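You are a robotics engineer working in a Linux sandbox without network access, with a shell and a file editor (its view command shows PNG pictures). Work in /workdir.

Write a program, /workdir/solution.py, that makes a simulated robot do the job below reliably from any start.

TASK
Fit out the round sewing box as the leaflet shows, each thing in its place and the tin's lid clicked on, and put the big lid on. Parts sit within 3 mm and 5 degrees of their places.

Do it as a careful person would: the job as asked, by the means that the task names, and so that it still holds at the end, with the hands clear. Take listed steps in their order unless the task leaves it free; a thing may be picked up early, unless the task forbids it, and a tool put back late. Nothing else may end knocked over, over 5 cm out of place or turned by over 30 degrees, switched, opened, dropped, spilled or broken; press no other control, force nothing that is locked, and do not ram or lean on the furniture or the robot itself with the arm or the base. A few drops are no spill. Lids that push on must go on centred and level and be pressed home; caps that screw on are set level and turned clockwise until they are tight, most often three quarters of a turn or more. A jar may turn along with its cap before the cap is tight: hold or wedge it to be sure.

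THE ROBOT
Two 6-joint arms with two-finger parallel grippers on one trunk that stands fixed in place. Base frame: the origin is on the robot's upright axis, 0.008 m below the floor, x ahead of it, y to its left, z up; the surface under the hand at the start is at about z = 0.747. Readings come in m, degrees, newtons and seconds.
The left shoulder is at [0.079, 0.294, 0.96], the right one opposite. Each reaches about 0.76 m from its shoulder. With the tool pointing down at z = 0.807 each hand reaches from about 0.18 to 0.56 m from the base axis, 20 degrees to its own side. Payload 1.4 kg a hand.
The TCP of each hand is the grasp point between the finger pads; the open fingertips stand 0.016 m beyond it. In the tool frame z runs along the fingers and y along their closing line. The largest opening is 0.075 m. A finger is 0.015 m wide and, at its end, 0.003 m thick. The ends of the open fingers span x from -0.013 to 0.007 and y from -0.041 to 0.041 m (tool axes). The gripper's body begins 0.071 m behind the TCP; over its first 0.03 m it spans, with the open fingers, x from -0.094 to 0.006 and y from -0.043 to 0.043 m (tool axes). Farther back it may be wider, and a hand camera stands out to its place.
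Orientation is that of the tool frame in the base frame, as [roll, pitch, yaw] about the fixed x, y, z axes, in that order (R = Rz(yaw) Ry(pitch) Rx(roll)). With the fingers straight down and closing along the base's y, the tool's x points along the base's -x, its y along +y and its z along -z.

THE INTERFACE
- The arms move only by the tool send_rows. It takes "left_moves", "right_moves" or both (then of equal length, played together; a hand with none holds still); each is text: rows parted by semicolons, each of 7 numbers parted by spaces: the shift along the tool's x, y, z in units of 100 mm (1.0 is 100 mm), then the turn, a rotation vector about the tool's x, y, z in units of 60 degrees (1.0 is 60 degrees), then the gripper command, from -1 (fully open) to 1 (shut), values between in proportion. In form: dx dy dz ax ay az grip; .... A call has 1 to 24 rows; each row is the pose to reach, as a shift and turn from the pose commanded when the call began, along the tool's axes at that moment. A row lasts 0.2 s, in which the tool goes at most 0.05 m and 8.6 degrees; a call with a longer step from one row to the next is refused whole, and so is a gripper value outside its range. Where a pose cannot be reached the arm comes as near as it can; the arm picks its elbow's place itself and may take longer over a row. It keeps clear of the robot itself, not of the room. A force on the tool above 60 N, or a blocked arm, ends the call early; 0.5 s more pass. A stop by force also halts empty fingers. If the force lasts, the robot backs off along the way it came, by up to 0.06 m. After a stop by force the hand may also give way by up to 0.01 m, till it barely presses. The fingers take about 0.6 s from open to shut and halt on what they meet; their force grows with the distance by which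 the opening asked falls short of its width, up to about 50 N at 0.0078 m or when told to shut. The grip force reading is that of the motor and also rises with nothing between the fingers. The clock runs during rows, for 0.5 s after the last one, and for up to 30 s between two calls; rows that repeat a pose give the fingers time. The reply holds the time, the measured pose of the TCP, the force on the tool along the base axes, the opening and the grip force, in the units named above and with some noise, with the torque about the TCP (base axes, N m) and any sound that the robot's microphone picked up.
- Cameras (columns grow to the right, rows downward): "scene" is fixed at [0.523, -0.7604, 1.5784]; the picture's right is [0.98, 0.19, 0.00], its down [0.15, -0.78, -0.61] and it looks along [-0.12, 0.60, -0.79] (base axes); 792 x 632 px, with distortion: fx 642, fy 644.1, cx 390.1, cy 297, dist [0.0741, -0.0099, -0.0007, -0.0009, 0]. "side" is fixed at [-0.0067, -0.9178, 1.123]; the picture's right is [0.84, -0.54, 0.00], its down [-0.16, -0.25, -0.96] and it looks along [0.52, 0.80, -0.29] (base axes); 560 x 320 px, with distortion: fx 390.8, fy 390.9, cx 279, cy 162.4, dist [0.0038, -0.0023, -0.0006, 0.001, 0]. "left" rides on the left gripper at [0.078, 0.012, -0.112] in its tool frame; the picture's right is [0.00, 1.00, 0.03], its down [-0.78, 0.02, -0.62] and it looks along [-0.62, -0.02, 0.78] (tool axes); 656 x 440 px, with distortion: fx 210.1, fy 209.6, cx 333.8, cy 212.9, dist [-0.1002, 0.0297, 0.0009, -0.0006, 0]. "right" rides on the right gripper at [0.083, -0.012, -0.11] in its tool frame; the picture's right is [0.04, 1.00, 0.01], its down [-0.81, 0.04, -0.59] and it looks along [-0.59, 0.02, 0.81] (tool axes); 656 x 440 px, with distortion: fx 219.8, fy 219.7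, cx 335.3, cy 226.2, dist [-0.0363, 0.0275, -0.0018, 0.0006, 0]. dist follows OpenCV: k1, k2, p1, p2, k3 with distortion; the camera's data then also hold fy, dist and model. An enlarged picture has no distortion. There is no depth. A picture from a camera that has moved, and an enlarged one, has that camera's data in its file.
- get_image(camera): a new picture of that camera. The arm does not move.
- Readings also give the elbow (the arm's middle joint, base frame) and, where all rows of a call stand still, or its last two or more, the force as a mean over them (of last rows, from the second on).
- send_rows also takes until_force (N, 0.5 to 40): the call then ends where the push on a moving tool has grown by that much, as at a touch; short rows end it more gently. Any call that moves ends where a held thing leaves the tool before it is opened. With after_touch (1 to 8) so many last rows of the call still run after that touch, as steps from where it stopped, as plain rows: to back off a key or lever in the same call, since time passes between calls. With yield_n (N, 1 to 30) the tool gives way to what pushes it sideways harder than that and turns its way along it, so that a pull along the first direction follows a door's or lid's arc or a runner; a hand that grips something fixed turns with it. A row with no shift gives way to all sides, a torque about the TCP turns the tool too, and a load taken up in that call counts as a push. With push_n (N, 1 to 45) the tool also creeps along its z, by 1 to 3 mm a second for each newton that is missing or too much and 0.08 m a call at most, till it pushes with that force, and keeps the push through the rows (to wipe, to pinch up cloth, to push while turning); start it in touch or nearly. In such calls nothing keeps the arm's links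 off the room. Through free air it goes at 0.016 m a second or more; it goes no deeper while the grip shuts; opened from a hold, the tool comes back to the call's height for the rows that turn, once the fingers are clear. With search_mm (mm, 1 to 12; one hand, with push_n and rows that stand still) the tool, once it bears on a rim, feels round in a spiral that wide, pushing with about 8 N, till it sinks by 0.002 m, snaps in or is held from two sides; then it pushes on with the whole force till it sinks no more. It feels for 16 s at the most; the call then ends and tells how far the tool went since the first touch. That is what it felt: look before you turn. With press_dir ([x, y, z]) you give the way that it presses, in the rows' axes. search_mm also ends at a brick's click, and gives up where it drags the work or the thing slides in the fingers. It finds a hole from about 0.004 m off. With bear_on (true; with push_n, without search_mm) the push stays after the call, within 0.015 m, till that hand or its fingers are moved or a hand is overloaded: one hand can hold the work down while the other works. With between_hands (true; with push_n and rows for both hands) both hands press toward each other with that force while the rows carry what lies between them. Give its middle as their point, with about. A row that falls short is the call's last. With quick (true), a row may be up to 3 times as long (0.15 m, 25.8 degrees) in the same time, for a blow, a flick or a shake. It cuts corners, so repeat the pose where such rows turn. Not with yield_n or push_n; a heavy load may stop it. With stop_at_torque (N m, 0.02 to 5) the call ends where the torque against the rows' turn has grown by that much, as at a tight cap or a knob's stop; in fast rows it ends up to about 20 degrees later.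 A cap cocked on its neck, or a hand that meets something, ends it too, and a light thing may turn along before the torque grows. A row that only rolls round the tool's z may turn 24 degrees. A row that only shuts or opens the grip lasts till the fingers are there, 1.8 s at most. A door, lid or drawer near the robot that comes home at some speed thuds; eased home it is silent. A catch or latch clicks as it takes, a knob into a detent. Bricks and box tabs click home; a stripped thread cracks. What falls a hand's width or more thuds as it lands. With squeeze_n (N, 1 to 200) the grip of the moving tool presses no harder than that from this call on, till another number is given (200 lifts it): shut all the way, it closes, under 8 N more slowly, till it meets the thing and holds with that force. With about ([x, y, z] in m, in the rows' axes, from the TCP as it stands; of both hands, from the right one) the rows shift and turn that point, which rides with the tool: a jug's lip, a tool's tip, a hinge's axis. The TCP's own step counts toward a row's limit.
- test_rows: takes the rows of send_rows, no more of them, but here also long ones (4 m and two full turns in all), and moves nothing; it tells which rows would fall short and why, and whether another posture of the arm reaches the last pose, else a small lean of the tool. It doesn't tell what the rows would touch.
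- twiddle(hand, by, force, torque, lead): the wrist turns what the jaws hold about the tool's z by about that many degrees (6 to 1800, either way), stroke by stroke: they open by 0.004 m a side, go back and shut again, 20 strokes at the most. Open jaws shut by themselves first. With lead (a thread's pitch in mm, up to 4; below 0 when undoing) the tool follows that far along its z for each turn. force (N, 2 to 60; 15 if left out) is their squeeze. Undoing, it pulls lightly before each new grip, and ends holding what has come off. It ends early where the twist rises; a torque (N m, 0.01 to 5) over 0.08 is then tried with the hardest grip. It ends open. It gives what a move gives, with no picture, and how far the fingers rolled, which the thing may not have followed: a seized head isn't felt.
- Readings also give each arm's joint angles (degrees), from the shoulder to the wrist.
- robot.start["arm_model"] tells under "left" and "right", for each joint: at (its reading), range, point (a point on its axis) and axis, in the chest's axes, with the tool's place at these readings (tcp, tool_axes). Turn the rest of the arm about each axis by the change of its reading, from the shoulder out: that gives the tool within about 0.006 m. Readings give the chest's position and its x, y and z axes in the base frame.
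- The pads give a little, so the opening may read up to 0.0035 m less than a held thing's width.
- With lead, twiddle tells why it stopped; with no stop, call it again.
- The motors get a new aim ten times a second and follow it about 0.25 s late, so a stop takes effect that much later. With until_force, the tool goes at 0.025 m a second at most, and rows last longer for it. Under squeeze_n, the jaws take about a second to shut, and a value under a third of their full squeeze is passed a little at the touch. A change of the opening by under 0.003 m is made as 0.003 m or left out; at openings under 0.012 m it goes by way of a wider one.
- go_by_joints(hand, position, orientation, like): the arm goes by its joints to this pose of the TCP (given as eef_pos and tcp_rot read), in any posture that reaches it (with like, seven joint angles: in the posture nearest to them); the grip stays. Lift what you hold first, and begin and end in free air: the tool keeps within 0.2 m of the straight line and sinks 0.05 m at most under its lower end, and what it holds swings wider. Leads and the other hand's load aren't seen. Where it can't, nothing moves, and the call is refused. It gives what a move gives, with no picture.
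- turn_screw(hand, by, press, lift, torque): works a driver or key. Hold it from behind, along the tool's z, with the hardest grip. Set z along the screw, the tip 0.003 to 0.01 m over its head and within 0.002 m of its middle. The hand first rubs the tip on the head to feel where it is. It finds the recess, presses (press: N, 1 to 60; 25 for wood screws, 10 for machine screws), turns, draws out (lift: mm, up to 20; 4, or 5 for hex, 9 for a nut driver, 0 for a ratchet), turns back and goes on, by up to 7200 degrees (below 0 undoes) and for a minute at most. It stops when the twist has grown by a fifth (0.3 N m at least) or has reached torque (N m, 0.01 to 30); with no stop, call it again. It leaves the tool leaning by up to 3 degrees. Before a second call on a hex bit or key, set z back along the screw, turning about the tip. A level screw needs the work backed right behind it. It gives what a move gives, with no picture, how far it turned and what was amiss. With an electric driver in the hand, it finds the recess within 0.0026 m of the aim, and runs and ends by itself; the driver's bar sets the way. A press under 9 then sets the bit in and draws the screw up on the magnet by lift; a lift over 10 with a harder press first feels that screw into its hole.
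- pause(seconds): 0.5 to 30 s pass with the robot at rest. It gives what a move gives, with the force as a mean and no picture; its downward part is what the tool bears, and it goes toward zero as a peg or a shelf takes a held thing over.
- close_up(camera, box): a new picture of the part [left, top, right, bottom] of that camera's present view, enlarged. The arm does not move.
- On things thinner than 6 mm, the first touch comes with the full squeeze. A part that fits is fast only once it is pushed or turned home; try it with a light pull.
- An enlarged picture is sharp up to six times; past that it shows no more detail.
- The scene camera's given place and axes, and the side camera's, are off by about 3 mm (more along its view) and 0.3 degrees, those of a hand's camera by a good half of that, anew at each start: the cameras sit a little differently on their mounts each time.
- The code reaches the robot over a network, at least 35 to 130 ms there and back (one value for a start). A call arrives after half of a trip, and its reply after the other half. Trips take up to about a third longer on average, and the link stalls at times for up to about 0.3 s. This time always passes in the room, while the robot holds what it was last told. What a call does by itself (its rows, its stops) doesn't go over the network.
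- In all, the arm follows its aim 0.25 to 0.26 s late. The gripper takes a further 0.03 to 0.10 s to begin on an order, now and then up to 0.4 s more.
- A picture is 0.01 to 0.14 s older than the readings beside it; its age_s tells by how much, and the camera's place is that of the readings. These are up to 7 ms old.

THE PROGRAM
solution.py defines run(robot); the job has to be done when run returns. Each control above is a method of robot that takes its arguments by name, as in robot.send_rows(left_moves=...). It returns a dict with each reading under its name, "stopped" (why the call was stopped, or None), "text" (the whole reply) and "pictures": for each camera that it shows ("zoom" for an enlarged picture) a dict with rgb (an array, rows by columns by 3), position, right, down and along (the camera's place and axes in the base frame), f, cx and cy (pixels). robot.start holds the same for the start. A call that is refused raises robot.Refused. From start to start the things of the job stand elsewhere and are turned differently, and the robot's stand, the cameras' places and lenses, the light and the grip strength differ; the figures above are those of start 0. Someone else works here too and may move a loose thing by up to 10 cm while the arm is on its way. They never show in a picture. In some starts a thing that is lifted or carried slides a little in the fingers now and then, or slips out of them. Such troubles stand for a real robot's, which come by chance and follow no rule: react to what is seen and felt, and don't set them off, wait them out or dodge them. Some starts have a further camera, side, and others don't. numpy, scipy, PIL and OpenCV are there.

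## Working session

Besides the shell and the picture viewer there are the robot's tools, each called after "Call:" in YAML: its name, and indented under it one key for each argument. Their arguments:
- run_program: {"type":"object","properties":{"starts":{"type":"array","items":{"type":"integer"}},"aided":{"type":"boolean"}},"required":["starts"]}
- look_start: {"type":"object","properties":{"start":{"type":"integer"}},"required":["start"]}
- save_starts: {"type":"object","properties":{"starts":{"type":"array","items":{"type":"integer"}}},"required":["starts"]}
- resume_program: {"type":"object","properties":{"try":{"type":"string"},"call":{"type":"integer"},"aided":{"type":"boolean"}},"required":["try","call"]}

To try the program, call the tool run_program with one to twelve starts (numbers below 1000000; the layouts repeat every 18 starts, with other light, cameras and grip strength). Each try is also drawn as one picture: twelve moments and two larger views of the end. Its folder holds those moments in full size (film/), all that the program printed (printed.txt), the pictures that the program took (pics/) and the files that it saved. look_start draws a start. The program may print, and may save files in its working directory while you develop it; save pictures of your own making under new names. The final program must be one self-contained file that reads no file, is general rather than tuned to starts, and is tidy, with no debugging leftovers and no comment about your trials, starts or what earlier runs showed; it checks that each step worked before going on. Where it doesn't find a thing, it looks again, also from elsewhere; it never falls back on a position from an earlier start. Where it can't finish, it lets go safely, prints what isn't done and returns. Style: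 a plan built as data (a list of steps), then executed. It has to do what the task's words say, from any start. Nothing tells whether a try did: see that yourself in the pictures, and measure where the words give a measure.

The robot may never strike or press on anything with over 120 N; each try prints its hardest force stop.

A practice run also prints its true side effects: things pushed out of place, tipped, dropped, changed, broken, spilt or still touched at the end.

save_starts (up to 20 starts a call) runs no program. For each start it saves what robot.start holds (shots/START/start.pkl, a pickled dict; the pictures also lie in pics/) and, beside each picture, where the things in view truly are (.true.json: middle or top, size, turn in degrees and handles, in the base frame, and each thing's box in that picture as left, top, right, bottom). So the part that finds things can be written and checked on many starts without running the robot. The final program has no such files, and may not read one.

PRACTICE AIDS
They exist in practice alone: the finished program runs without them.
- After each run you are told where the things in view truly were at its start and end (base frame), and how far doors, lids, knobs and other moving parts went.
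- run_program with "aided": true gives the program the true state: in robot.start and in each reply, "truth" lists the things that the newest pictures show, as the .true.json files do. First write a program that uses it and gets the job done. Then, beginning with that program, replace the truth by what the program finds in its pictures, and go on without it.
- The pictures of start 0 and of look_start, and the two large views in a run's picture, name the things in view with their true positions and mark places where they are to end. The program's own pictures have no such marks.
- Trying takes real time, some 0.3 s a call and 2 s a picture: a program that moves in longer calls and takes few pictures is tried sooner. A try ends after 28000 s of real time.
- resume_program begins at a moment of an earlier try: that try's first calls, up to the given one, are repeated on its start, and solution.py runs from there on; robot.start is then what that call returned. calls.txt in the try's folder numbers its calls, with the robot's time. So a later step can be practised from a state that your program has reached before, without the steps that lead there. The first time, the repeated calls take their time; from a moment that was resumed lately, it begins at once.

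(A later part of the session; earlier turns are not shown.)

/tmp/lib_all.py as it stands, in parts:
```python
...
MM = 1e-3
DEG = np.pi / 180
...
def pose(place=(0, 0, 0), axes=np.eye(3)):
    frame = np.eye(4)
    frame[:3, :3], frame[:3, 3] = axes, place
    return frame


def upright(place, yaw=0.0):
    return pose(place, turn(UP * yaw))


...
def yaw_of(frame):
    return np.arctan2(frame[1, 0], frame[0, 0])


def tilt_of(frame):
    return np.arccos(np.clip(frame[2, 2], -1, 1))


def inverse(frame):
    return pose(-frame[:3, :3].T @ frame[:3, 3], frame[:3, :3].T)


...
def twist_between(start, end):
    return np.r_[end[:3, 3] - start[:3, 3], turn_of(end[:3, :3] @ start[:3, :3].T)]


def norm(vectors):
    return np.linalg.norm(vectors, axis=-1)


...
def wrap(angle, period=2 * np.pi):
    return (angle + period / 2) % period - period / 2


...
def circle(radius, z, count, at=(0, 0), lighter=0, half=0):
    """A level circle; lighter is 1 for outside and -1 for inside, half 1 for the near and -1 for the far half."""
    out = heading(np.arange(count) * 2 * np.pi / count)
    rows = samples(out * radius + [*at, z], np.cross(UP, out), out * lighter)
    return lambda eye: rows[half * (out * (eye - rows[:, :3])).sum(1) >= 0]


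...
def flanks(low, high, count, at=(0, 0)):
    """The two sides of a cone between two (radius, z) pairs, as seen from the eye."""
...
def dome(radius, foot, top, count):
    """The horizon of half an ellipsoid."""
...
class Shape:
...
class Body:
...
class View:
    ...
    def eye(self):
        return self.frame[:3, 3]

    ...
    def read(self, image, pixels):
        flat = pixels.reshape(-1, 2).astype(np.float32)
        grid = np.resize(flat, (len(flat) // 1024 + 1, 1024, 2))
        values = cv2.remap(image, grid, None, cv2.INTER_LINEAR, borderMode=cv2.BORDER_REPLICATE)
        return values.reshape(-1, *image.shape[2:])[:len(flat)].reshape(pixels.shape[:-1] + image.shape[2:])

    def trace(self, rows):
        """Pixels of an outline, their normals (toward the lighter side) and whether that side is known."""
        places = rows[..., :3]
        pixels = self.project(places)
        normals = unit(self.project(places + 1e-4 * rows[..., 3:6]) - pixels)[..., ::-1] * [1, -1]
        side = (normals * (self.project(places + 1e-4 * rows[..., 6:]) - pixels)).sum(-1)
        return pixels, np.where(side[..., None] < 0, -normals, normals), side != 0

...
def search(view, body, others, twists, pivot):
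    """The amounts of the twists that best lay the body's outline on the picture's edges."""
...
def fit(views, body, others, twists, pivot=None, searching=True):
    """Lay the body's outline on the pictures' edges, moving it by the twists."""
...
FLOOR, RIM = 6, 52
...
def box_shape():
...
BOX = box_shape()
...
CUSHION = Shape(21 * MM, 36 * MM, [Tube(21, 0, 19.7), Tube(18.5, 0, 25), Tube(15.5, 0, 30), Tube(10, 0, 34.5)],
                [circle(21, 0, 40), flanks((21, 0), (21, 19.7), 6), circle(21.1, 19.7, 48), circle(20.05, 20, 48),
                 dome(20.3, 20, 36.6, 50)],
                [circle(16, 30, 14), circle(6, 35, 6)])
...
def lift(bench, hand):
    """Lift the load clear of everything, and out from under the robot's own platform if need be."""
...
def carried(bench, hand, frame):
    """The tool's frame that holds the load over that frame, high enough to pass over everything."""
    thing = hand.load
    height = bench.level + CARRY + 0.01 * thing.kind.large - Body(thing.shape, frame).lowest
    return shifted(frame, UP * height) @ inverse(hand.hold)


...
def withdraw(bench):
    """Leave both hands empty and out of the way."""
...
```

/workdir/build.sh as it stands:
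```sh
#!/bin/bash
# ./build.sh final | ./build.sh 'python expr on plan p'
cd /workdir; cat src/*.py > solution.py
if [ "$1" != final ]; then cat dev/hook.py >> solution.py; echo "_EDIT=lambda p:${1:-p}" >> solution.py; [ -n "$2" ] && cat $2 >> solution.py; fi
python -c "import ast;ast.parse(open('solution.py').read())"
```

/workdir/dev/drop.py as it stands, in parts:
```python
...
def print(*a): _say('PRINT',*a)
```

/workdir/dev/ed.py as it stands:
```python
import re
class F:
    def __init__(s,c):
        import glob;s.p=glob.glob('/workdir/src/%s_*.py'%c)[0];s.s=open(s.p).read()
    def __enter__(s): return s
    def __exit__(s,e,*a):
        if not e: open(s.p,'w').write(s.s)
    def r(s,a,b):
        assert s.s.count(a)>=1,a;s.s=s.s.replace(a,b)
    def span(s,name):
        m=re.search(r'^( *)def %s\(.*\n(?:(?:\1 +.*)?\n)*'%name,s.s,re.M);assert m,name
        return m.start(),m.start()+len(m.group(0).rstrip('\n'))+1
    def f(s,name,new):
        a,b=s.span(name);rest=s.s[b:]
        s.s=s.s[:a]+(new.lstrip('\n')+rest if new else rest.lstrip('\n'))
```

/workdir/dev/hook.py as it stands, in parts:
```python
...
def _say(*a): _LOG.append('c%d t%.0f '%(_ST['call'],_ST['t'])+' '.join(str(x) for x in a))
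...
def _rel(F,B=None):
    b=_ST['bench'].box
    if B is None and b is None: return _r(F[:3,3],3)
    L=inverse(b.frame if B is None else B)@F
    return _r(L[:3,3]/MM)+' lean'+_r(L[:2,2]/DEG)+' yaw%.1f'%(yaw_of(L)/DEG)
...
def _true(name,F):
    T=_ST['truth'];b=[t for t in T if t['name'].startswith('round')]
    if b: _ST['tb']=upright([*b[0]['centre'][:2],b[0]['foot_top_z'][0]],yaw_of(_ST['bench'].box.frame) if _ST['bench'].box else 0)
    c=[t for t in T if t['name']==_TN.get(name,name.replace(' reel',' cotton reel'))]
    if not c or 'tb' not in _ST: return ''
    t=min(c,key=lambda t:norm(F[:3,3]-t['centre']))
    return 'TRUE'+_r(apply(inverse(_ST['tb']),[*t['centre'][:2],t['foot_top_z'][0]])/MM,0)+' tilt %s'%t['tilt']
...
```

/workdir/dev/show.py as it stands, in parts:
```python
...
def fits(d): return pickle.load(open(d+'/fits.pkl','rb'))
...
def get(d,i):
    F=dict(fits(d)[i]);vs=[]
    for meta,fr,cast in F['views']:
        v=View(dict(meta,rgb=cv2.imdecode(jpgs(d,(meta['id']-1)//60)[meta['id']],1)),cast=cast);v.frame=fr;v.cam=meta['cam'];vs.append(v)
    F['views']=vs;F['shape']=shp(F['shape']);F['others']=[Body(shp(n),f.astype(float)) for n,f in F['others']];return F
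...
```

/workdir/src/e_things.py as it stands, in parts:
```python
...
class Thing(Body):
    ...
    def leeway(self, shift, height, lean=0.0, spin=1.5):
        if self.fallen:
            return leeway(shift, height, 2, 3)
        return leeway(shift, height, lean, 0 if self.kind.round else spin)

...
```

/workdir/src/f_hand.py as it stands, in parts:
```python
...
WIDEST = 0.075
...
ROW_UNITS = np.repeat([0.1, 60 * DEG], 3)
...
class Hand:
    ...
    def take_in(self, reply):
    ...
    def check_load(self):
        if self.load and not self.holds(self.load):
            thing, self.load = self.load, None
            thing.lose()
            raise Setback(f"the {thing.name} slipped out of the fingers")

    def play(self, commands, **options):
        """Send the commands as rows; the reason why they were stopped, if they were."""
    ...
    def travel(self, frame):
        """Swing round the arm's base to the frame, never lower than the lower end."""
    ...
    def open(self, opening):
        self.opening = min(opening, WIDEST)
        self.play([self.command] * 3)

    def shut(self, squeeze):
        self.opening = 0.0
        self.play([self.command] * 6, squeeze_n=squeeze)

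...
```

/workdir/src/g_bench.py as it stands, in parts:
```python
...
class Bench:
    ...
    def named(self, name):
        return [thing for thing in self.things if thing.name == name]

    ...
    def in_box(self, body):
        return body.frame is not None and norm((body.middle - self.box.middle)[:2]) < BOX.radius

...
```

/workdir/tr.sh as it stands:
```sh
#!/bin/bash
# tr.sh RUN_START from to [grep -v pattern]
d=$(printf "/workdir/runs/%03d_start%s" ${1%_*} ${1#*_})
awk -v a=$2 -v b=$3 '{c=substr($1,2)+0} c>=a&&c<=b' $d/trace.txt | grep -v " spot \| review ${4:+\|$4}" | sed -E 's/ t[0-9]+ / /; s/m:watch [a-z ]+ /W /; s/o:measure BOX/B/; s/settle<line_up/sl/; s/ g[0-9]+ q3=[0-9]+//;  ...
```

```bash
cd /workdir && for f in runs/0*/trace.txt; do grep -B3 -A1 "held thing left" $f | grep -E " M " | sed -E "s|^|${f:5:13} |; s/ lag \[[^]]*\]//; s/ F \[[^]]*\]//; s/ yaw.*//; s/ q3=[0-9]+//" | cut -c1-140; done | grep -v "^01[34]" | head -40; grep -l "slipped" runs/0*/printed.txt | tr '\n' ' '
```

```text
009_start11/t c436 t481 M l settle<pick w28.4 g0 tip [-76.3 218.4 16.5] 
009_start11/t c437 t484 M l shut<pick w15.9 g16 tip [-75.6 217.5 16.8] {'squeeze_n': 18}
009_start11/t c439 t486 M l carry<put_down w0.0 g32 load [-74.8 216.6 53.6] lean[0.0 0.1]
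009_start11/t c440 t487 M l open<let_go w22.0 g0 tip [-75.4 217.3 69.4] 
009_start11/t c455 t509 M l settle<pick w28.1 g0 tip [-73.5 217.1 16.1] 
009_start11/t c456 t512 M l shut<pick w15.9 g15 tip [-73.0 216.6 16.4] {'squeeze_n': 18}
009_start11/t c458 t514 M l carry<put_down w3.2 g0 load [-71.6 215.1 79.0] lean[0.0 0.1]
009_start11/t c459 t516 M l open<let_go w22.0 g0 tip [-72.4 216.5 94.4] 
009_start7/tr c458 t465 M l shut<pick w24.7 g27 tip [-60.6 204.8 30.9] {'squeeze_n': 25}
009_start7/tr c460 t468 M l carry<put_down w24.7 g27 load [-61.7 205.4 77.9] lean[0.3 -0.1]
009_start7/tr c461 t470 M l travel<carry w0.0 g33 load [-9.3 111.1 80.5] lean[-0.2 0.2]
009_start7/tr c462 t471 M l open<let_go w30.9 g0 tip [-6.5 111.0 110.0] 
010_start11/t c40 t74 M l settle<pick w14.5 g0 tip [1.9 385.9 17.7] 
010_start11/t c41 t76 M l shut<pick w2.9 g56 tip [2.1 385.9 17.3] {'squeeze_n': 45}
010_start11/t c43 t78 M l lift<carry w0.0 g39 load [31.3 394.1 72.9] lean[0.0 0.0]
010_start11/t c58 t97 M l settle<pick w15.1 g0 tip [2.0 384.9 17.4] 
010_start11/t c59 t99 M l shut<pick w2.9 g56 tip [2.9 385.0 17.1] {'squeeze_n': 45}
010_start11/t c61 t101 M l lift<carry w0.0 g36 load [33.0 393.3 60.6] lean[0.0 0.0]
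012_start11/t c534 t568 M l settle<pick w58.9 g0 tip [131.7 211.0 13.5] 
012_start11/t c535 t571 M l shut<pick w47.0 g22 tip [131.5 211.2 12.4] {'squeeze_n': 25}
012_start11/t c537 t574 M l lift<carry w22.9 g0 load [133.5 210.0 80.8] lean[-0.4 0.1]
012_start11/t c555 t596 M l settle<pick w58.6 g0 tip [124.4 209.5 12.3] 
012_start11/t c556 t599 M l shut<pick w46.7 g21 tip [126.4 209.1 13.9] {'squeeze_n': 25}
012_start11/t c558 t601 M l lift<carry w31.0 g0 load [128.1 209.1 74.9] lean[-0.2 0.0]
015_start108/ c184 t198 M l settle<pick w37.1 g0 tip [-84.4 263.8 18.9] 
015_start108/ c185 t200 M l shut<pick w25.3 g25 tip [-83.9 262.7 19.3] {'squeeze_n': 25}
015_start108/ c187 t202 M l lift<carry w0.0 g0 load [-81.6 260.8 71.4] lean[-0.2 0.1]
016_start120/ c40 t73 M l settle<pick w15.1 g0 tip [-5.6 389.2 17.9] 
016_start120/ c41 t75 M l shut<pick w3.1 g50 tip [-5.8 390.0 16.9] {'squeeze_n': 45}
016_start120/ c43 t77 M l lift<carry w0.0 g36 load [24.7 388.2 56.4] lean[-0.3 0.1]
runs/010_start11/printed.txt runs/012_start11/printed.txt runs/015_start108/printed.txt runs/016_start120/printed.txt 
```

```bash
cd /workdir && cat > dev/near.py <<'E'
import sys,glob,re,numpy as np
for r in sys.argv[1:]:
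  for d in sorted(glob.glob('/workdir/runs/%03d_start*'%int(r))):
    L=open(d+'/trace.txt').read().split('\n');out=[];cur='';tries=0;prev='';grp={};fmax=0;relay=0;lu=0
    def flush():
        if tries>1: out.append('%s lower x%d'%(cur,tries))
    for l in L:
        w=l.split()
        if len(w)<4: continue
        if w[2]=='PLAN':
            flush();m=re.search(r'PLAN (.*) (left|right) cost ([\d.]+)',l);cur=w[0]+' '+m[1];tries=0
            if float(m[3])>12: out.append('%s cost %s'%(cur,m[3]))
            relay+=w[-1]=='0'
        if w[2]=='M':
            if w[4].startswith('lower') and not prev.startswith('lower'): tries+=1
            prev=w[4];F=np.array(re.search(r' F \[([^]]*)\]',l)[1].split(),float)
            if np.linalg.norm(F)>17 and 'press_home' not in w[4]: out.append('%s %s F%s'%(w[0],w[4][:12],F.astype(int)))
        m=re.match(r'(c\d+) t\d+ F(\d+) (m:inspect|sight|m:watch|o:\w+|follow_box|read_leaflet|employ) (.*?) ([\d.]+)/(\d+) (.*)',l)
        if m:
            k=(m[1],m[3],m[4]);v=(float(m[5]),int(m[6]),m[2],m[7])
            if k not in grp or v>grp[k]: grp[k]=v
    flush()
    for (c,who,name),(s,n,f,rest) in grp.items():
        m=re.match(r'\[([^]]*)\] lean\[([^]]*)\].*TRUE\[([^]]*)\]',rest);err=lean=0
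        if m: err=np.linalg.norm((np.array(m[1].split(),float)-np.array(m[3].split(),float))[:2]);lean=np.linalg.norm(np.array(m[2].split(),float))
        lim={'m:inspect':.62,'sight':.55,'m:watch':.55,'follow_box':.55}.get(who,.6)
        if (s<lim and n>20) or (who=='m:inspect' and (n<50 or lean>3 or err>2.2)): out.append('F%s %s %s %.2f/%d e%.1f l%.0f'%(f,who,name,s,n,err,lean))
    print(d.split('/')[-1].replace('start',''),'relays',relay,'|','; '.join(out))
E
./py near.py 15 16
```

```text
015_108 relays 0 | 
015_109 relays 0 | F350 sight orange reel 0.13/116 e91.6 l0; F667 o:carry BOX 0.59/374 e0.0 l0; F681 follow_box BOX 0.45/117 e0.0 l0; F686 follow_box BOX 0.44/126 e0.0 l0
015_110 relays 0 | 
015_111 relays 1 | F598 m:inspect pincushion 0.79/203 e0.6 l3; F620 o:watch BOX 0.58/172 e0.0 l0; F661 follow_box BOX 0.44/112 e0.0 l0; F667 follow_box BOX 0.48/110 e0.0 l0; F673 follow_box BOX 0.49/143 e0.0 l0
015_112 relays 0 | F528 sight pincushion 0.54/119 e2.2 l0; F555 m:inspect pincushion 0.72/207 e2.4 l4
015_113 relays 0 | F521 m:inspect pincushion 0.75/207 e0.8 l3; F587 follow_box BOX 0.54/98 e0.0 l0
015_115 relays 0 | 
015_116 relays 3 | F293 m:inspect teal divider 0.89/234 e2.4 l1; F467 sight purple reel 0.16/120 e82.7 l0; F659 o:watch BOX 0.54/60 e0.0 l0; F668 m:inspect tin 0.79/115 e2.2 l0; F727 follow_box BOX 0.53/128 e0.0 l0; F733 follow_box BOX 0.52/101 e0.0 l0
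015_117 relays 0 | 
016_114 relays 0 | F343 sight yellow reel 0.35/117 e66.5 l0
016_118 relays 0 | F525 m:inspect pincushion 0.77/199 e0.8 l3
016_119 relays 0 | 
016_120 relays 0 | F543 m:inspect pincushion 0.71/197 e0.9 l3; F613 follow_box BOX 0.49/138 e0.0 l0
016_121 relays 1 | F680 follow_box BOX 0.53/111 e0.0 l0
016_122 relays 0 | F612 follow_box BOX 0.48/92 e0.0 l0; F618 follow_box BOX 0.48/105 e0.0 l0
016_123 relays 0 | c29 cream divider lower x2; c114 teal divider lower x2
016_124 relays 0 | F595 follow_box BOX 0.52/105 e0.0 l0
016_125 relays 0 | F537 m:inspect pincushion 0.72/207 e1.5 l3; F611 follow_box BOX 0.53/124 e0.0 l0
```

```bash
cd /workdir && ./py show.py 15_112 528 555a 555an 15_111 598a 661 15_109 681 16_120 543a 3x440; W=140 ./tr.sh 15_111 690 732 | grep -v " [lr] " | awk '{print}' | cut -c1-120 | tail -32
```

```text
c691 F660 follow_box BOX 0.41/122 [0.0 -0.5 0.0 0.0 0.0 0.0]
c691 F661 follow_box BOX 0.44/112 [0.0 -0.5 0.0 0.0 0.0 0.0]
c691 F662 follow_box BOX 0.24/43 [0.8 34.3 0.0 0.0 0.0 0.1]
c694 F663 o:watch BOX 0.00/0 [0.0 0.0 -0.0 0.0 0.0 0.0]
c694 F664 W 0.82/175 [-0.6 -1.0 55.9] [0.3 0.4] yaw40.1 d[-0.3 -0.8 -0.2] TRUE[0 -1 56] 0
c700 F665 follow_box BOX 0.48/110 [0.2 -0.5 0.0 0.0 0.0 -0.0]
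c700 F666 follow_box BOX 0.48/110 [0.2 -0.5 0.0 0.0 0.0 -0.0]
c700 F667 follow_box BOX 0.48/110 [0.2 -0.5 0.0 0.0 0.0 -0.0]
c703 F668 o:watch BOX 0.00/0 [0.0 0.0 -0.0 0.0 0.0 0.0]
c703 F669 W 0.81/174 [1.0 0.4 56.0] [-0.3 0.2] yaw39.9 d[0.1 0.1 -0.2] TRUE[1 0 55] 0
c703 F670 W 0.81/174 [1.0 0.4 56.0] [-0.3 0.2] yaw39.9 d[0.1 0.1 -0.2] TRUE[1 0 55] 0
c706 F671 follow_box BOX 0.49/143 [-0.0 -0.3 0.0 0.0 0.0 -0.0]
c706 F672 follow_box BOX 0.49/143 [-0.0 -0.3 0.0 0.0 0.0 0.0]
c706 F673 follow_box BOX 0.49/143 [-0.0 -0.3 0.0 0.0 0.0 0.0]
c709 F674 o:watch BOX 0.00/0 [0.0 0.0 -0.0 0.0 0.0 0.0]
c709 F675 W 0.82/176 [0.1 -0.8 56.3] [-0.2 -0.1] yaw39.9 d[-0.2 0.0 -0.0] TRUE[-0 1 55] 0
c713 F676 follow_box BOX 0.89/52 [0.1 -0.5 0.0 0.0 0.0 -0.0]
c715 F677 o:watch BOX 0.00/0 [0.0 0.0 -0.0 0.0 0.0 0.0]
c715 F678 W 0.82/457 [0.1 0.4 49.0] [-0.2 0.0] yaw39.9 d[0.4 0.8 0.1] TRUE[-0 1 49] 0
c719 F679 follow_box BOX 0.90/48 [0.0 -0.5 0.0 0.0 0.0 -0.0]
c721 F680 o:watch BOX 0.00/0 [0.0 0.0 -0.0 0.0 0.0 0.0]
c721 F681 W 0.83/460 [-0.2 0.5 39.7] [-0.1 0.0] yaw39.8 d[-0.3 0.7 -0.1] TRUE[-0 1 40] 0
c726 F682 follow_box BOX 0.90/47 [0.0 -0.5 0.0 0.0 0.0 -0.0]
c728 F683 o:inspect BOX 0.00/0 [0.0 0.0 -0.0 0.0 0.0 0.0]
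c728 F684 m:inspect big lid 0.83/493 [-0.2 0.5 39.5] [-0.0 0.1] yaw40.0 d[0.0 -0.0 -0.5] TRUE[0 0 40] 0
c728 PRINT The box is fitted out and closed.
```

View /workdir/v/a.png

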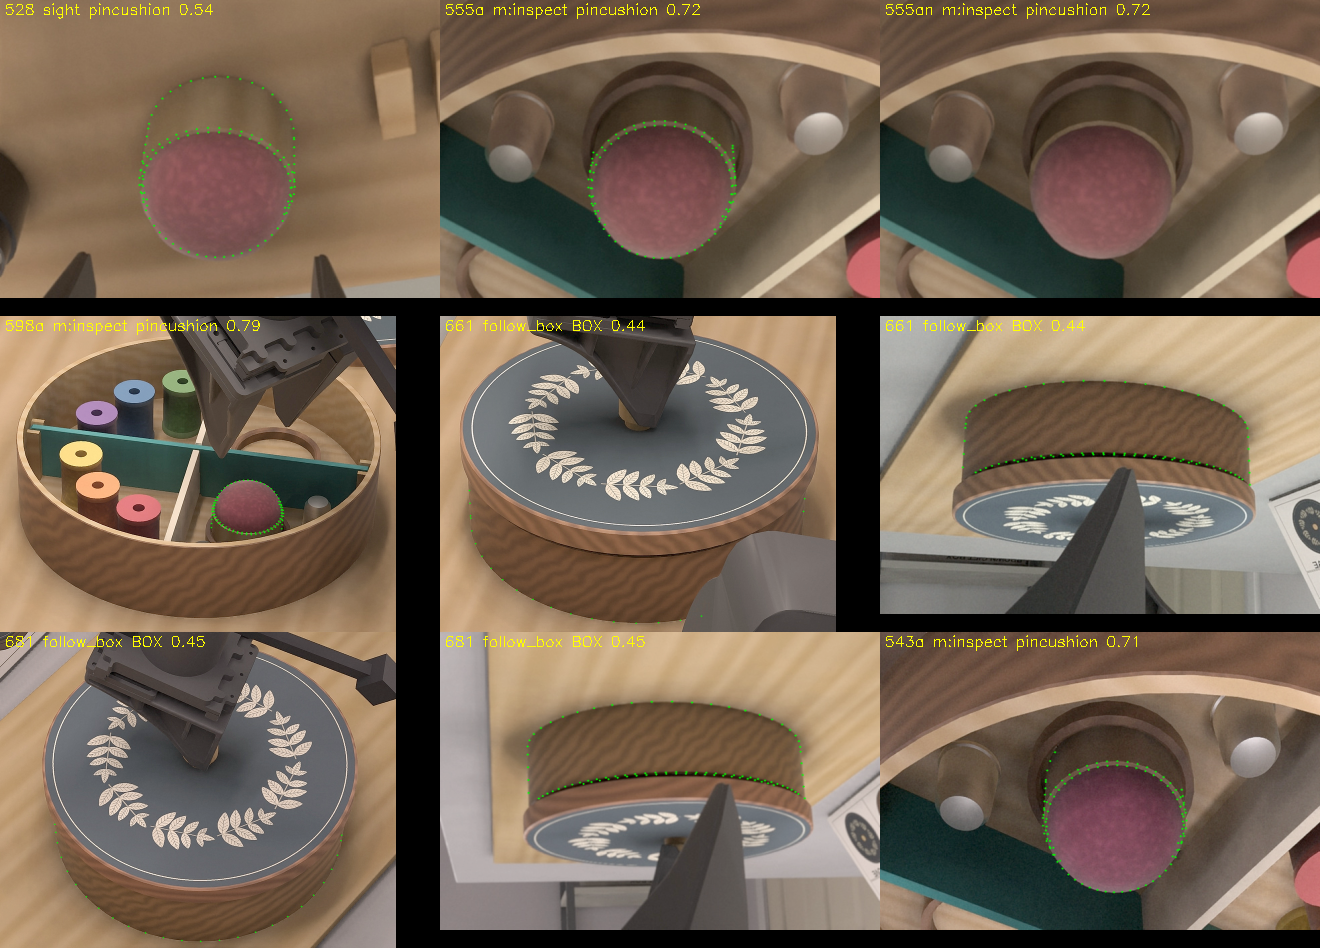

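```bash
cd /workdir && ./py - <<'E'
from show import *
import glob
S=[]
for d in sorted(glob.glob('/workdir/runs/01[56]_*')):
    I=[i for i,f in enumerate(fits(d)) if f['name']=='pincushion' and f['who']=='m:inspect'][:1]+[i for i,f in enumerate(fits(d)) if f['name']=='pincushion' and f['who']=='sight'][:1]
    S+=[get(d,i) for i in I]
def mk(r,f,t,r2=20.05,z2=20,z1=19.7): return Shape(21*MM,36*MM,CUSHION.solids,[circle(21,0,40),flanks((21,0),(21,19.7),6),circle(21.1,z1,48),circle(r2,z2,48),dome(r,f,t,50)],CUSHION.patches)
for p in [(20.3,20,36.6),(20.3,20,36),(20,20,36),(20.3,21,36),(20.3,22,36),(20.5,22,36),(20.3,22,36.3),(20.3,23,36),(20.3,20,37.2)]:
    sh=mk(*p);o={'m:inspect':[],'sight':[]}
    for F in S:
        g=upright(F['frame'][:3,3]);a=fit(F['views'],Body(sh,g),F['others'],leeway(1.5,1),None,True);b=fit(F['views'],Body(sh,a.frame),F['others'],leeway(1.5,1,.7),None,False)
        o[F['who']].append((a.score,b.score,tilt_of(b.frame)/DEG))
    print(p,[(np.mean(v,0).round(2),np.max(v,0)[2].round(1),np.max(np.diff(v)[:,0]).round(2)) for v in o.values()])
E
```

```text
(20.3, 20, 36.6) [(array([0.72, 0.75, 1.93]), np.float64(2.9), np.float64(0.09)), (array([0.62, 0.67, 1.01]), np.float64(1.7), np.float64(0.11))]
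(20.3, 20, 36) [(array([0.71, 0.73, 1.37]), np.float64(2.9), np.float64(0.08)), (array([0.62, 0.66, 0.98]), np.float64(1.3), np.float64(0.09))]
(20, 20, 36) [(array([0.7 , 0.72, 1.13]), np.float64(3.7), np.float64(0.11)), (array([0.61, 0.64, 0.94]), np.float64(1.3), np.float64(0.08))]
(20.3, 21, 36) [(array([0.75, 0.76, 1.15]), np.float64(2.5), np.float64(0.04)), (array([0.65, 0.69, 0.86]), np.float64(1.5), np.float64(0.09))]
(20.3, 22, 36) [(array([0.77, 0.77, 0.65]), np.float64(2.2), np.float64(0.03)), (array([0.67, 0.69, 0.58]), np.float64(1.4), np.float64(0.05))]
(20.5, 22, 36) [(array([0.75, 0.76, 0.63]), np.float64(1.9), np.float64(0.03)), (array([0.66, 0.68, 0.5 ]), np.float64(1.4), np.float64(0.05))]
(20.3, 22, 36.3) [(array([0.78, 0.78, 0.8 ]), np.float64(1.9), np.float64(0.04)), (array([0.67, 0.69, 0.59]), np.float64(1.4), np.float64(0.06))]
(20.3, 23, 36) [(array([0.75, 0.77, 0.77]), np.float64(1.6), np.float64(0.03)), (array([0.66, 0.68, 0.52]), np.float64(1.3), np.float64(0.07))]
(20.3, 20, 37.2) [(array([0.74, 0.77, 1.49]), np.float64(2.1), np.float64(0.11)), (array([0.63, 0.7 , 1.14]), np.float64(1.5), np.float64(0.12))]
```

```bash
cd /workdir && W=135 ./tr.sh 16_123 55 114 "o:watch" | awk '{k=$1 $3} k!=p{print} {p=k}' | sed -E 's/ d\[[^]]*\]//; s/ w[0-9.]+//' | head -48
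```

```text
c55 l sl [-0.5 0.9 -2.8] F [3 -1 -0] [-0.6 -0.0 55.1] [0.0 -0.2] yaw-90.1 
c57 F178 follow_box BOX 0.86/709 [0.0 0.1 0.0 0.0 0.0 -0.0]
c59 F180 W 0.81/243 [-0.3 1.2 54.3] [0.1 -0.5] yaw-90.0 TRUE[-0 1 53] 1
c60 l sl [-0.9 1.9 -3.9] F [5 -3 -1] [-0.7 1.0 54.9] [0.1 -0.0] yaw-90.0 
c61 l sl [0.7 0.4 -2.1] F [-5 3 0] [1.4 -1.2 58.0] [-0.3 0.2] yaw-90.0 
c62 l sl [-0.0 1.3 -3.7] F [4 -2 0] [-0.1 0.4 55.8] [0.0 0.1] yaw-90.0 
c64 F184 follow_box BOX 0.86/709 [0.0 0.1 0.0 0.0 0.0 -0.0]
c66 F186 W 0.80/243 [-0.4 0.1 55.4] [-0.1 0.2] yaw-90.1 TRUE[0 -1 56] 0
c67 l lo [0.3 -0.0 1.2] F [-4 3 -0] [0.4 -1.1 54.9] [-0.4 0.3] yaw-90.1 
c68 l lo [-0.5 0.2 0.5] F [-3 2 1] [-0.7 -0.5 49.1] [-0.0 0.1] yaw-90.1 
c70 F190 follow_box BOX 0.86/705 [0.0 0.3 0.0 0.0 0.0 -0.0]
c72 F192 W 0.80/228 [-0.3 -0.4 50.2] [-0.1 0.2] yaw-90.1 TRUE[0 -1 50] 0
c73 l lo [0.7 -2.0 4.0] F [-3 2 2] [0.6 -3.1 48.0] [-0.2 0.9] yaw-90.3 
c75 F196 follow_box BOX 0.85/697 [0.2 4.0 0.0 0.0 0.0 -0.1]
c77 F198 W 0.79/229 [0.6 -0.6 48.6] [-0.2 1.1] yaw-90.5 TRUE[1 -1 47] 1
c78 l sl [-0.2 -0.1 -1.2] F [4 -2 -1] [-0.4 -0.9 58.6] [0.0 0.4] yaw-90.3 
c79 l sl [-0.2 -0.8 0.3] F [-4 3 0] [-0.1 -1.0 59.2] [-0.1 0.1] yaw-90.1 
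c80 l sl [0.1 -0.9 1.3] F [-2 1 -1] [0.2 -0.7 59.1] [-0.1 0.1] yaw-90.1 
c81 l sl [0.1 -1.2 2.3] F [-1 1 0] [0.2 -0.7 59.1] [-0.1 0.1] yaw-90.1 
c83 F202 follow_box BOX 0.86/700 [0.1 0.1 0.0 0.0 0.0 -0.0]
c85 F204 W 0.81/241 [0.3 -0.3 58.7] [-0.1 -0.0] yaw-90.0 TRUE[0 -1 59] 0
c86 l lo [-1.3 0.6 1.0] F [-2 2 1] [-1.5 1.6 50.5] [0.3 -0.4] yaw-89.9 
c87 l lo [-1.0 0.7 1.7] F [-0 0 2] [-0.8 1.3 46.3] [0.2 -0.2] yaw-90.0 
c89 F208 follow_box BOX 0.86/693 [0.1 0.2 0.0 0.0 0.0 -0.0]
c91 F210 W 0.80/220 [-1.4 0.8 46.0] [0.2 -0.3] yaw-90.0 TRUE[-1 -0 45] 1
c92 l lo [-1.6 -0.1 1.3] F [0 0 2] [-1.0 0.5 40.8] [0.2 -0.4] yaw-90.0 
c93 l lo [-0.6 0.4 1.0] F [0 -1 1] [0.3 0.8 35.7] [0.2 -0.2] yaw-89.9 
c95 F214 follow_box BOX 0.86/685 [0.2 -0.5 0.0 0.0 0.0 0.1]
c97 F216 W 0.82/203 [-0.2 -0.1 35.4] [0.1 -0.1] yaw-90.0 TRUE[0 -1 35] 1
c98 l lo [-1.0 0.3 1.3] F [0 -1 0] [-0.0 0.7 31.0] [0.2 -0.1] yaw-89.9 
c99 l lo [-1.3 0.8 0.2] F [2 -0 -0] [-0.4 1.0 24.8] [0.2 -0.2] yaw-89.9 
c100 l lo [-1.3 1.0 -2.1] F [4 -3 -1] [-0.3 1.0 17.6] [0.1 -0.1] yaw-89.9 
c101 l lo [-1.4 0.3 -0.0] F [-3 1 0] [-0.2 -0.0 14.8] [-0.0 0.0] yaw-89.9 
c102 l lo [-1.2 0.9 0.4] F [-1 2 1] [0.0 0.5 10.2] [0.1 0.0] yaw-89.8 
c103 l lo [-1.0 0.3 3.0] F [-1 2 5] [0.2 -0.2 4.9] [0.0 0.2] yaw-89.9 
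c105 F220 follow_box BOX 0.83/662 [0.0 0.0 0.0 0.0 0.0 0.0]
c107 F222 W 0.92/85 [0.4 -1.0 5.7] [0.0 -0.1] yaw-89.9 TRUE[0 -1 6] 0
c108 l open<let_go [-1.7 0.1 0.9] F [-5 3 1] tip [-0.8 22.5 20.5] 
c109 l let_go<put_down [-0.4 0.1 -2.5] F [0 -0 -1] tip [-0.1 22.1 46.8] 
c110 l let_go<put_down [-0.3 -0.3 -3.2] F [0 1 -2] tip [0.8 21.4 82.6] 
c112 F223 follow_box BOX 0.85/727 [-0.0 -0.1 0.0 0.0 0.0 0.0]
c114 F224 o:inspect BOX 0.87/1092 [0.7 0.9 -1.3 0.1 0.1 0.1]
c114 F225 m:inspect cream divider 0.96/206 [-0.2 -1.8 5.8] [0.6 0.0] yaw-90.0 TRUE[0 -1 6] 0
c114 PLAN teal divider left cost 1.3 38 from [27.3 347.0 -1.3] [0.0 0.0] yaw-0.0 to [0.0 0.0 6.0] lean[0.0 0.0] yaw-0.0 46
```

```bash
cd /workdir && ./py - <<'E'
from ed import F
with F('c') as e:
    e.r('dome(20.3, 20, 36.6, 50)','dome(20.3, 22, 36.2, 50)')
    e.r('''BOX = box_shape()
''','''BOX = box_shape()
COVERED_BOX = Shape(BOX.radius, BOX.height, BOX.solids, [circle(109.5, 0, 100), flanks((109.5, 0), (109.5, RIM), 10)])
''')
with F('g') as e:
    e.r('''        found = fit(views, self.box, screens, leeway(1, 0, 0, 0.5), searching=False)
''','''        box = Body(COVERED_BOX if self.in_box(self.named("big lid")[0]) else BOX, self.box.frame)
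        found = fit(views, box, screens, leeway(1, 0, 0, 0.5), searching=False)
''')
    e.r('wider = fit(views, self.box, screens,','wider = fit(views, box, screens,')
E
./py - <<'E'
from show import *
import glob
for d in sorted(glob.glob('/workdir/runs/01[56]_*')):
    FF=fits(d);k=[i for i,f in enumerate(FF) if f['name']=='big lid' and f['who']=='m:watch']
    if not k: continue
    o=[]
    for i in range(k[0]-5,len(FF)):
        if FF[i]['who']=='follow_box' and not FF[i]['searching']:
            F=get(d,i);a=fit(F['views'],Body(COVERED_BOX,F['guess']),F['others'],F['twists'],None,False);o.append((a.score,a.seen,norm(a.frame[:3,3]-F['guess'][:3,3])/MM,abs(wrap(yaw_of(a.frame)-yaw_of(F['guess'])))/DEG))
    o=np.array(o);print(d[-3:],o.min(0)[:2].round(2),o.max(0)[1:].round(2),end=' | ')
E
```

```text
108 [  0.82 109.  ] [133.     0.37   0.  ] | 109 [  0.85 102.  ] [129.    0.5   0. ] | 110 [  0.9 107. ] [132.     0.53   0.  ] | 111 [ 0.87 94.  ] [116.     0.56   0.  ] | 112 [  0.82 108.  ] [133.     0.57   0.  ] | 113 [  0.84 108.  ] [133.    0.5   0. ] | 115 [ 0.84 98.  ] [129.     0.49   0.  ] | 116 [  0.87 102.  ] [131.     0.51   0.  ] | 117 [ 0.84 98.  ] [129.     0.42   0.  ] | 118 [  0.88 110.  ] [131.     0.47   0.  ] | 119 [ 0.86 98.  ] [129.     0.56   0.  ] | 120 [  0.73 108.  ] [133.     0.45   0.  ] | 121 [  0.73 105.  ] [131.     0.57   0.  ] | 122 [ 0.8 93. ] [124.     0.28   0.  ] | 123 [  0.81 101.  ] [131.     0.42   0.  ] | 124 [ 0.87 99.  ] [131.     0.55   0.  ] | 125 [  0.81 106.  ] [132.     0.44   0.  ] | 
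```

```bash
cd /workdir && cat > dev/drop.py <<'E'

_carry=carry;_DONE=set()
def carry(bench,move):
    hand,thing=move.hand,move.hand.load
    if 'rng' not in _ST: _ST['rng']=np.random.default_rng(int(abs(bench.scene.given[0,3])*1e6))
    R=_ST['rng']
    if move.gate and id(thing) not in _DONE:
        _DONE.add(id(thing))
        if _WHICH(thing.name,R):
            u=_PART(R);lift(bench,hand)
            def follow(cs):
                del hand.follow
                k=int(u*len(cs));cs=(cs+cs[-1:]*3)[:k+3];op=min(WIDEST,hand.width+.010)
                rows=[[*twist_between(np.eye(4),inverse(hand.command)@c)/ROW_UNITS,1 if i<k else 1-2*op/WIDEST] for i,c in enumerate(cs)]
                hand.take_in(hand.robot.send_rows(**{hand.side+'_moves':'; '.join(' '.join('%.5f'%v for v in r) for r in rows)}))
                hand.command=cs[-1];hand.opening=op
                _say('PRINT DROP',thing.name,'u=%.2f'%u,_rel(thing.frame))
                hand.play([hand.command]*2);hand.shut(20);hand.check_load()
            hand.follow=follow
            hand.travel(carried(bench,hand,move.target))
    _carry(bench,move)
_execute=execute
def execute(bench,step):
    if step.thing not in bench.things or (step.base is not bench.box and not step.base.fitted): return
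    try: _execute(bench,step);_say('PRINT OK',step.title)
    except Impasse as e:
        _say('PRINT IMPASSE',e,_true(step.thing.name,pose(step.thing.last_seen) if step.thing.frame is None else step.thing.frame));withdraw(bench)
        bench.things=[t for t in bench.things if t.frame is not None]
def print(*a): _say('PRINT',*a)
E
cat dev/drop.py > /tmp/x.py; cat >> /tmp/x.py <<'E'
_WHICH=lambda n,R: 'divider' not in n and R.random()<(.25 if 'reel' in n else .45)
_PART=lambda R:R.uniform(0,.85)
E
./build.sh p /tmp/x.py
```

```text
(no output)
```

Call:
run_program:
  starts: [114,128,136,143]
  aided: true

```text
start 114: the program ran to its end; ended at 776 s after 770 calls; force stops 0; side effects: none; picture: runs/017_start114/film.png
truly, at the start (base frame, m): cream divider middle [0.495, 0.333, 0.775], turned 2.0 degrees; teal divider middle [0.491, 0.394, 0.775], turned 1.0 degrees; red cotton reel middle [0.388, 0.293, 0.775], turned -147.0 degrees; orange cotton reel middle [0.404, 0.181, 0.775], turned -61.0 degrees; yellow cotton reel middle [0.526, 0.304, 0.775], turned -43.0 degrees; purple cotton reel middle [0.423, 0.265, 0.775], turned 170.0 degrees; blue cotton reel middle [0.445, 0.228, 0.775], turned -139.0 degrees; green cotton reel middle [0.494, 0.186, 0.775], turned -98.0 degrees; thimble middle [0.366, 0.194, 0.768], turned -91.0 degrees; thimble middle [0.544, 0.145, 0.768], turned -23.0 degrees; pincushion middle [0.591, 0.283, 0.775], turned -122.0 degrees; button tin middle [0.583, 0.213, 0.771], turned -170.0 degrees; sewing box lid middle [0.55, -0.28, 0.777], turned -174.0 degrees; button tin lid middle [0.633, 0.117, 0.762], turned -164.0 degrees; round sewing box middle [0.481, -0.012, 0.783], turned -88.0 degrees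; sewing project board middle [0.506, -0.012, 0.757], turned -88.0 degrees
truly, at the end (base frame, m): cream divider middle [0.483, -0.014, 0.781], turned -88.0 degrees; teal divider middle [0.483, -0.014, 0.781], turned 2.0 degrees; red cotton reel middle [0.502, 0.054, 0.781], turned -136.0 degrees; orange cotton reel middle [0.53, 0.038, 0.781], turned -69.0 degrees; yellow cotton reel middle [0.549, 0.01, 0.781], turned -110.0 degrees; purple cotton reel middle [0.55, -0.033, 0.781], turned 122.0 degrees; blue cotton reel middle [0.534, -0.063, 0.781], turned -117.0 degrees; green cotton reel middle [0.506, -0.08, 0.781], turned -77.0 degrees; thimble middle [0.405, 0.002, 0.774], turned -178.0 degrees; pincushion middle [0.443, 0.023, 0.781], turned -140.0 degrees; button tin middle [0.442, -0.058, 0.777], turned 152.0 degrees; sewing box lid middle [0.483, -0.014, 0.817], turned -141.0 degrees; button tin lid middle [0.442, -0.058, 0.788], turned 177.0 degrees
calls 770 pics 385 sim 776 real 1181 cpu 97

start 128: the program ran to its end; ended at 2524 s after 1430 calls; force stops 0; side effects: none; picture: runs/017_start128/film.png
truly, at the start (base frame, m): cream divider middle [0.443, 0.279, 0.767], turned -162.0 degrees; teal divider middle [0.452, 0.328, 0.767], turned -174.0 degrees; red cotton reel middle [0.482, 0.222, 0.767], turned -124.0 degrees; orange cotton reel middle [0.492, 0.113, 0.767], turned -86.0 degrees; yellow cotton reel middle [0.362, 0.052, 0.767], turned 148.0 degrees; purple cotton reel middle [0.365, 0.207, 0.767], turned 1.0 degrees; blue cotton reel middle [0.403, 0.188, 0.767], turned -90.0 degrees; green cotton reel middle [0.343, 0.118, 0.767], turned 21.0 degrees; thimble middle [0.442, 0.09, 0.76],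 turned -171.0 degrees; thimble middle [0.598, -0.073, 0.76], turned -84.0 degrees; pincushion middle [0.569, 0.249, 0.767], turned 7.0 degrees; button tin middle [0.58, 0.127, 0.763], turned 177.0 degrees; sewing box lid middle [0.544, -0.341, 0.769], turned -84.0 degrees; button tin lid middle [0.612, 0.046, 0.755], turned 168.0 degrees; round sewing box middle [0.466, -0.063, 0.775], turned -84.0 degrees; sewing project board middle [0.49, -0.06, 0.749], turned -84.0 degrees
truly, at the end (base frame, m): cream divider middle [0.481, -0.032, 0.773], turned 98.0 degrees; teal divider middle [0.482, -0.032, 0.773], turned -172.0 degrees; red cotton reel middle [0.494, 0.038, 0.773], turned -96.0 degrees; orange cotton reel middle [0.524, 0.025, 0.773], turned -87.0 degrees; yellow cotton reel middle [0.545, -0.001, 0.773], turned 125.0 degrees; purple cotton reel middle [0.551, -0.044, 0.773], turned 19.0 degrees; blue cotton reel middle [0.505, 0.004, 0.768], turned -142.0 degrees; green cotton reel middle [0.513, -0.095, 0.773], turned -31.0 degrees; thimble middle [0.462, 0.027, 0.766], turned 162.0 degrees; pincushion middle [0.438, 0.0, 0.773], turned -33.0 degrees; button tin middle [0.445, -0.08, 0.769], turned 136.0 degrees; sewing box lid middle [0.482, -0.031, 0.809], turned -56.0 degrees; button tin lid middle [0.445, -0.08, 0.781], turned 173.0 degrees
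calls 1430 pics 698 sim 2524 real 4976 cpu 2129

start 136: the program ran to its end; ended at 750 s after 727 calls; force stops 0; side effects: none; picture: runs/017_start136/film.png
truly, at the start (base frame, m): cream divider middle [0.414, 0.2, 0.773], turned -1.0 degrees; teal divider middle [0.413, 0.263, 0.773], turned -1.0 degrees; red cotton reel middle [0.376, 0.085, 0.773], turned -125.0 degrees; orange cotton reel middle [0.42, 0.116, 0.773], turned -32.0 degrees; yellow cotton reel middle [0.424, 0.022, 0.773], turned 161.0 degrees; green cotton reel middle [0.338, 0.026, 0.773], turned 100.0 degrees; blue cotton reel middle [0.307, 0.13, 0.773], turned -153.0 degrees; purple cotton reel middle [0.346, 0.154, 0.773], turned -22.0 degrees; thimble middle [0.459, 0.06, 0.766], turned 4.0 degrees; thimble middle [0.458, 0.03, 0.766], turned -17.0 degrees; pincushion middle [0.493, 0.162, 0.773], turned -80.0 degrees; button tin middle [0.529, 0.076, 0.769], turned -101.0 degrees; sewing box lid middle [0.432, -0.403, 0.775], turned -146.0 degrees; button tin lid middle [0.546, -0.005, 0.76], turned -124.0 degrees; round sewing box middle [0.381, -0.127, 0.781], turned -91.0 degrees; sewing project board middle [0.406, -0.127, 0.755], turned -91.0 degrees
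truly, at the end (base frame, m): cream divider middle [0.382, -0.127, 0.779], turned -91.0 degrees; teal divider middle [0.382, -0.126, 0.779], turned -1.0 degrees; red cotton reel middle [0.404, -0.06, 0.779], turned -176.0 degrees; orange cotton reel middle [0.433, -0.077, 0.779], turned -31.0 degrees; yellow cotton reel middle [0.449, -0.106, 0.779], turned -160.0 degrees; green cotton reel middle [0.449, -0.15, 0.779], turned 129.0 degrees; blue cotton reel middle [0.431, -0.178, 0.779], turned -176.0 degrees; purple cotton reel middle [0.402, -0.194, 0.779], turned -81.0 degrees; thimble middle [0.364, -0.05, 0.772], turned -51.0 degrees; thimble middle [0.305, -0.108, 0.772], turned -98.0 degrees; pincushion middle [0.343, -0.088, 0.779], turned -120.0 degrees; button tin middle [0.338, -0.17, 0.775], turned -142.0 degrees; sewing box lid middle [0.382, -0.128, 0.815], turned -104.0 degrees; button tin lid middle [0.338, -0.17, 0.786], turned -155.0 degrees
calls 727 pics 373 sim 750 real 1222 cpu 95

start 143: the program ran to its end; ended at 1590 s after 1119 calls; force stops 0; side effects: none; picture: runs/017_start143/film.png
truly, at the start (base frame, m): cream divider middle [0.484, 0.357, 0.766], turned 5.0 degrees; teal divider middle [0.48, 0.402, 0.766], turned -159.0 degrees; red cotton reel middle [0.515, 0.302, 0.766], turned -43.0 degrees; orange cotton reel middle [0.43, 0.17, 0.766], turned -169.0 degrees; yellow cotton reel middle [0.367, 0.31, 0.766], turned 35.0 degrees; purple cotton reel middle [0.382, 0.134, 0.766], turned 103.0 degrees; blue cotton reel middle [0.354, 0.229, 0.766], turned 180.0 degrees; green cotton reel middle [0.468, 0.299, 0.766], turned -146.0 degrees; thimble middle [0.499, 0.247, 0.759], turned -98.0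 degrees; thimble middle [0.523, 0.197, 0.759], turned 162.0 degrees; pincushion middle [0.564, 0.287, 0.766], turned 167.0 degrees; button tin middle [0.6, 0.225, 0.762], turned -142.0 degrees; sewing box lid middle [0.507, -0.259, 0.768], turned 11.0 degrees; button tin lid middle [0.601, 0.124, 0.753], turned -97.0 degrees; round sewing box middle [0.488, 0.012, 0.774], turned -85.0 degrees; sewing project board middle [0.513, 0.014, 0.748], turned -85.0 degrees
truly, at the end (base frame, m): cream divider middle [0.527, 0.036, 0.772], turned -85.0 degrees; teal divider middle [0.527, 0.036, 0.772], turned -175.0 degrees; red cotton reel middle [0.542, 0.105, 0.772], turned -37.0 degrees; orange cotton reel middle [0.572, 0.091, 0.772], turned 179.0 degrees; yellow cotton reel middle [0.592, 0.065, 0.772], turned -11.0 degrees; purple cotton reel middle [0.597, 0.02, 0.772], turned -99.0 degrees; blue cotton reel middle [0.581, -0.009, 0.772], turned 155.0 degrees; green cotton reel middle [0.555, -0.03, 0.772], turned -140.0 degrees; thimble middle [0.48, 0.117, 0.762], turned -175.0 degrees; thimble middle [0.5, 0.11, 0.765], turned -162.0 degrees; pincushion middle [0.485, 0.07, 0.772], turned 124.0 degrees; button tin middle [0.488, -0.011, 0.768], turned -177.0 degrees; sewing box lid middle [0.526, 0.036, 0.81], turned 36.0 degrees; button tin lid middle [0.55, 0.071, 0.778], turned -178.0 degrees
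calls 1119 pics 522 sim 1590 real 3208 cpu 1123
```

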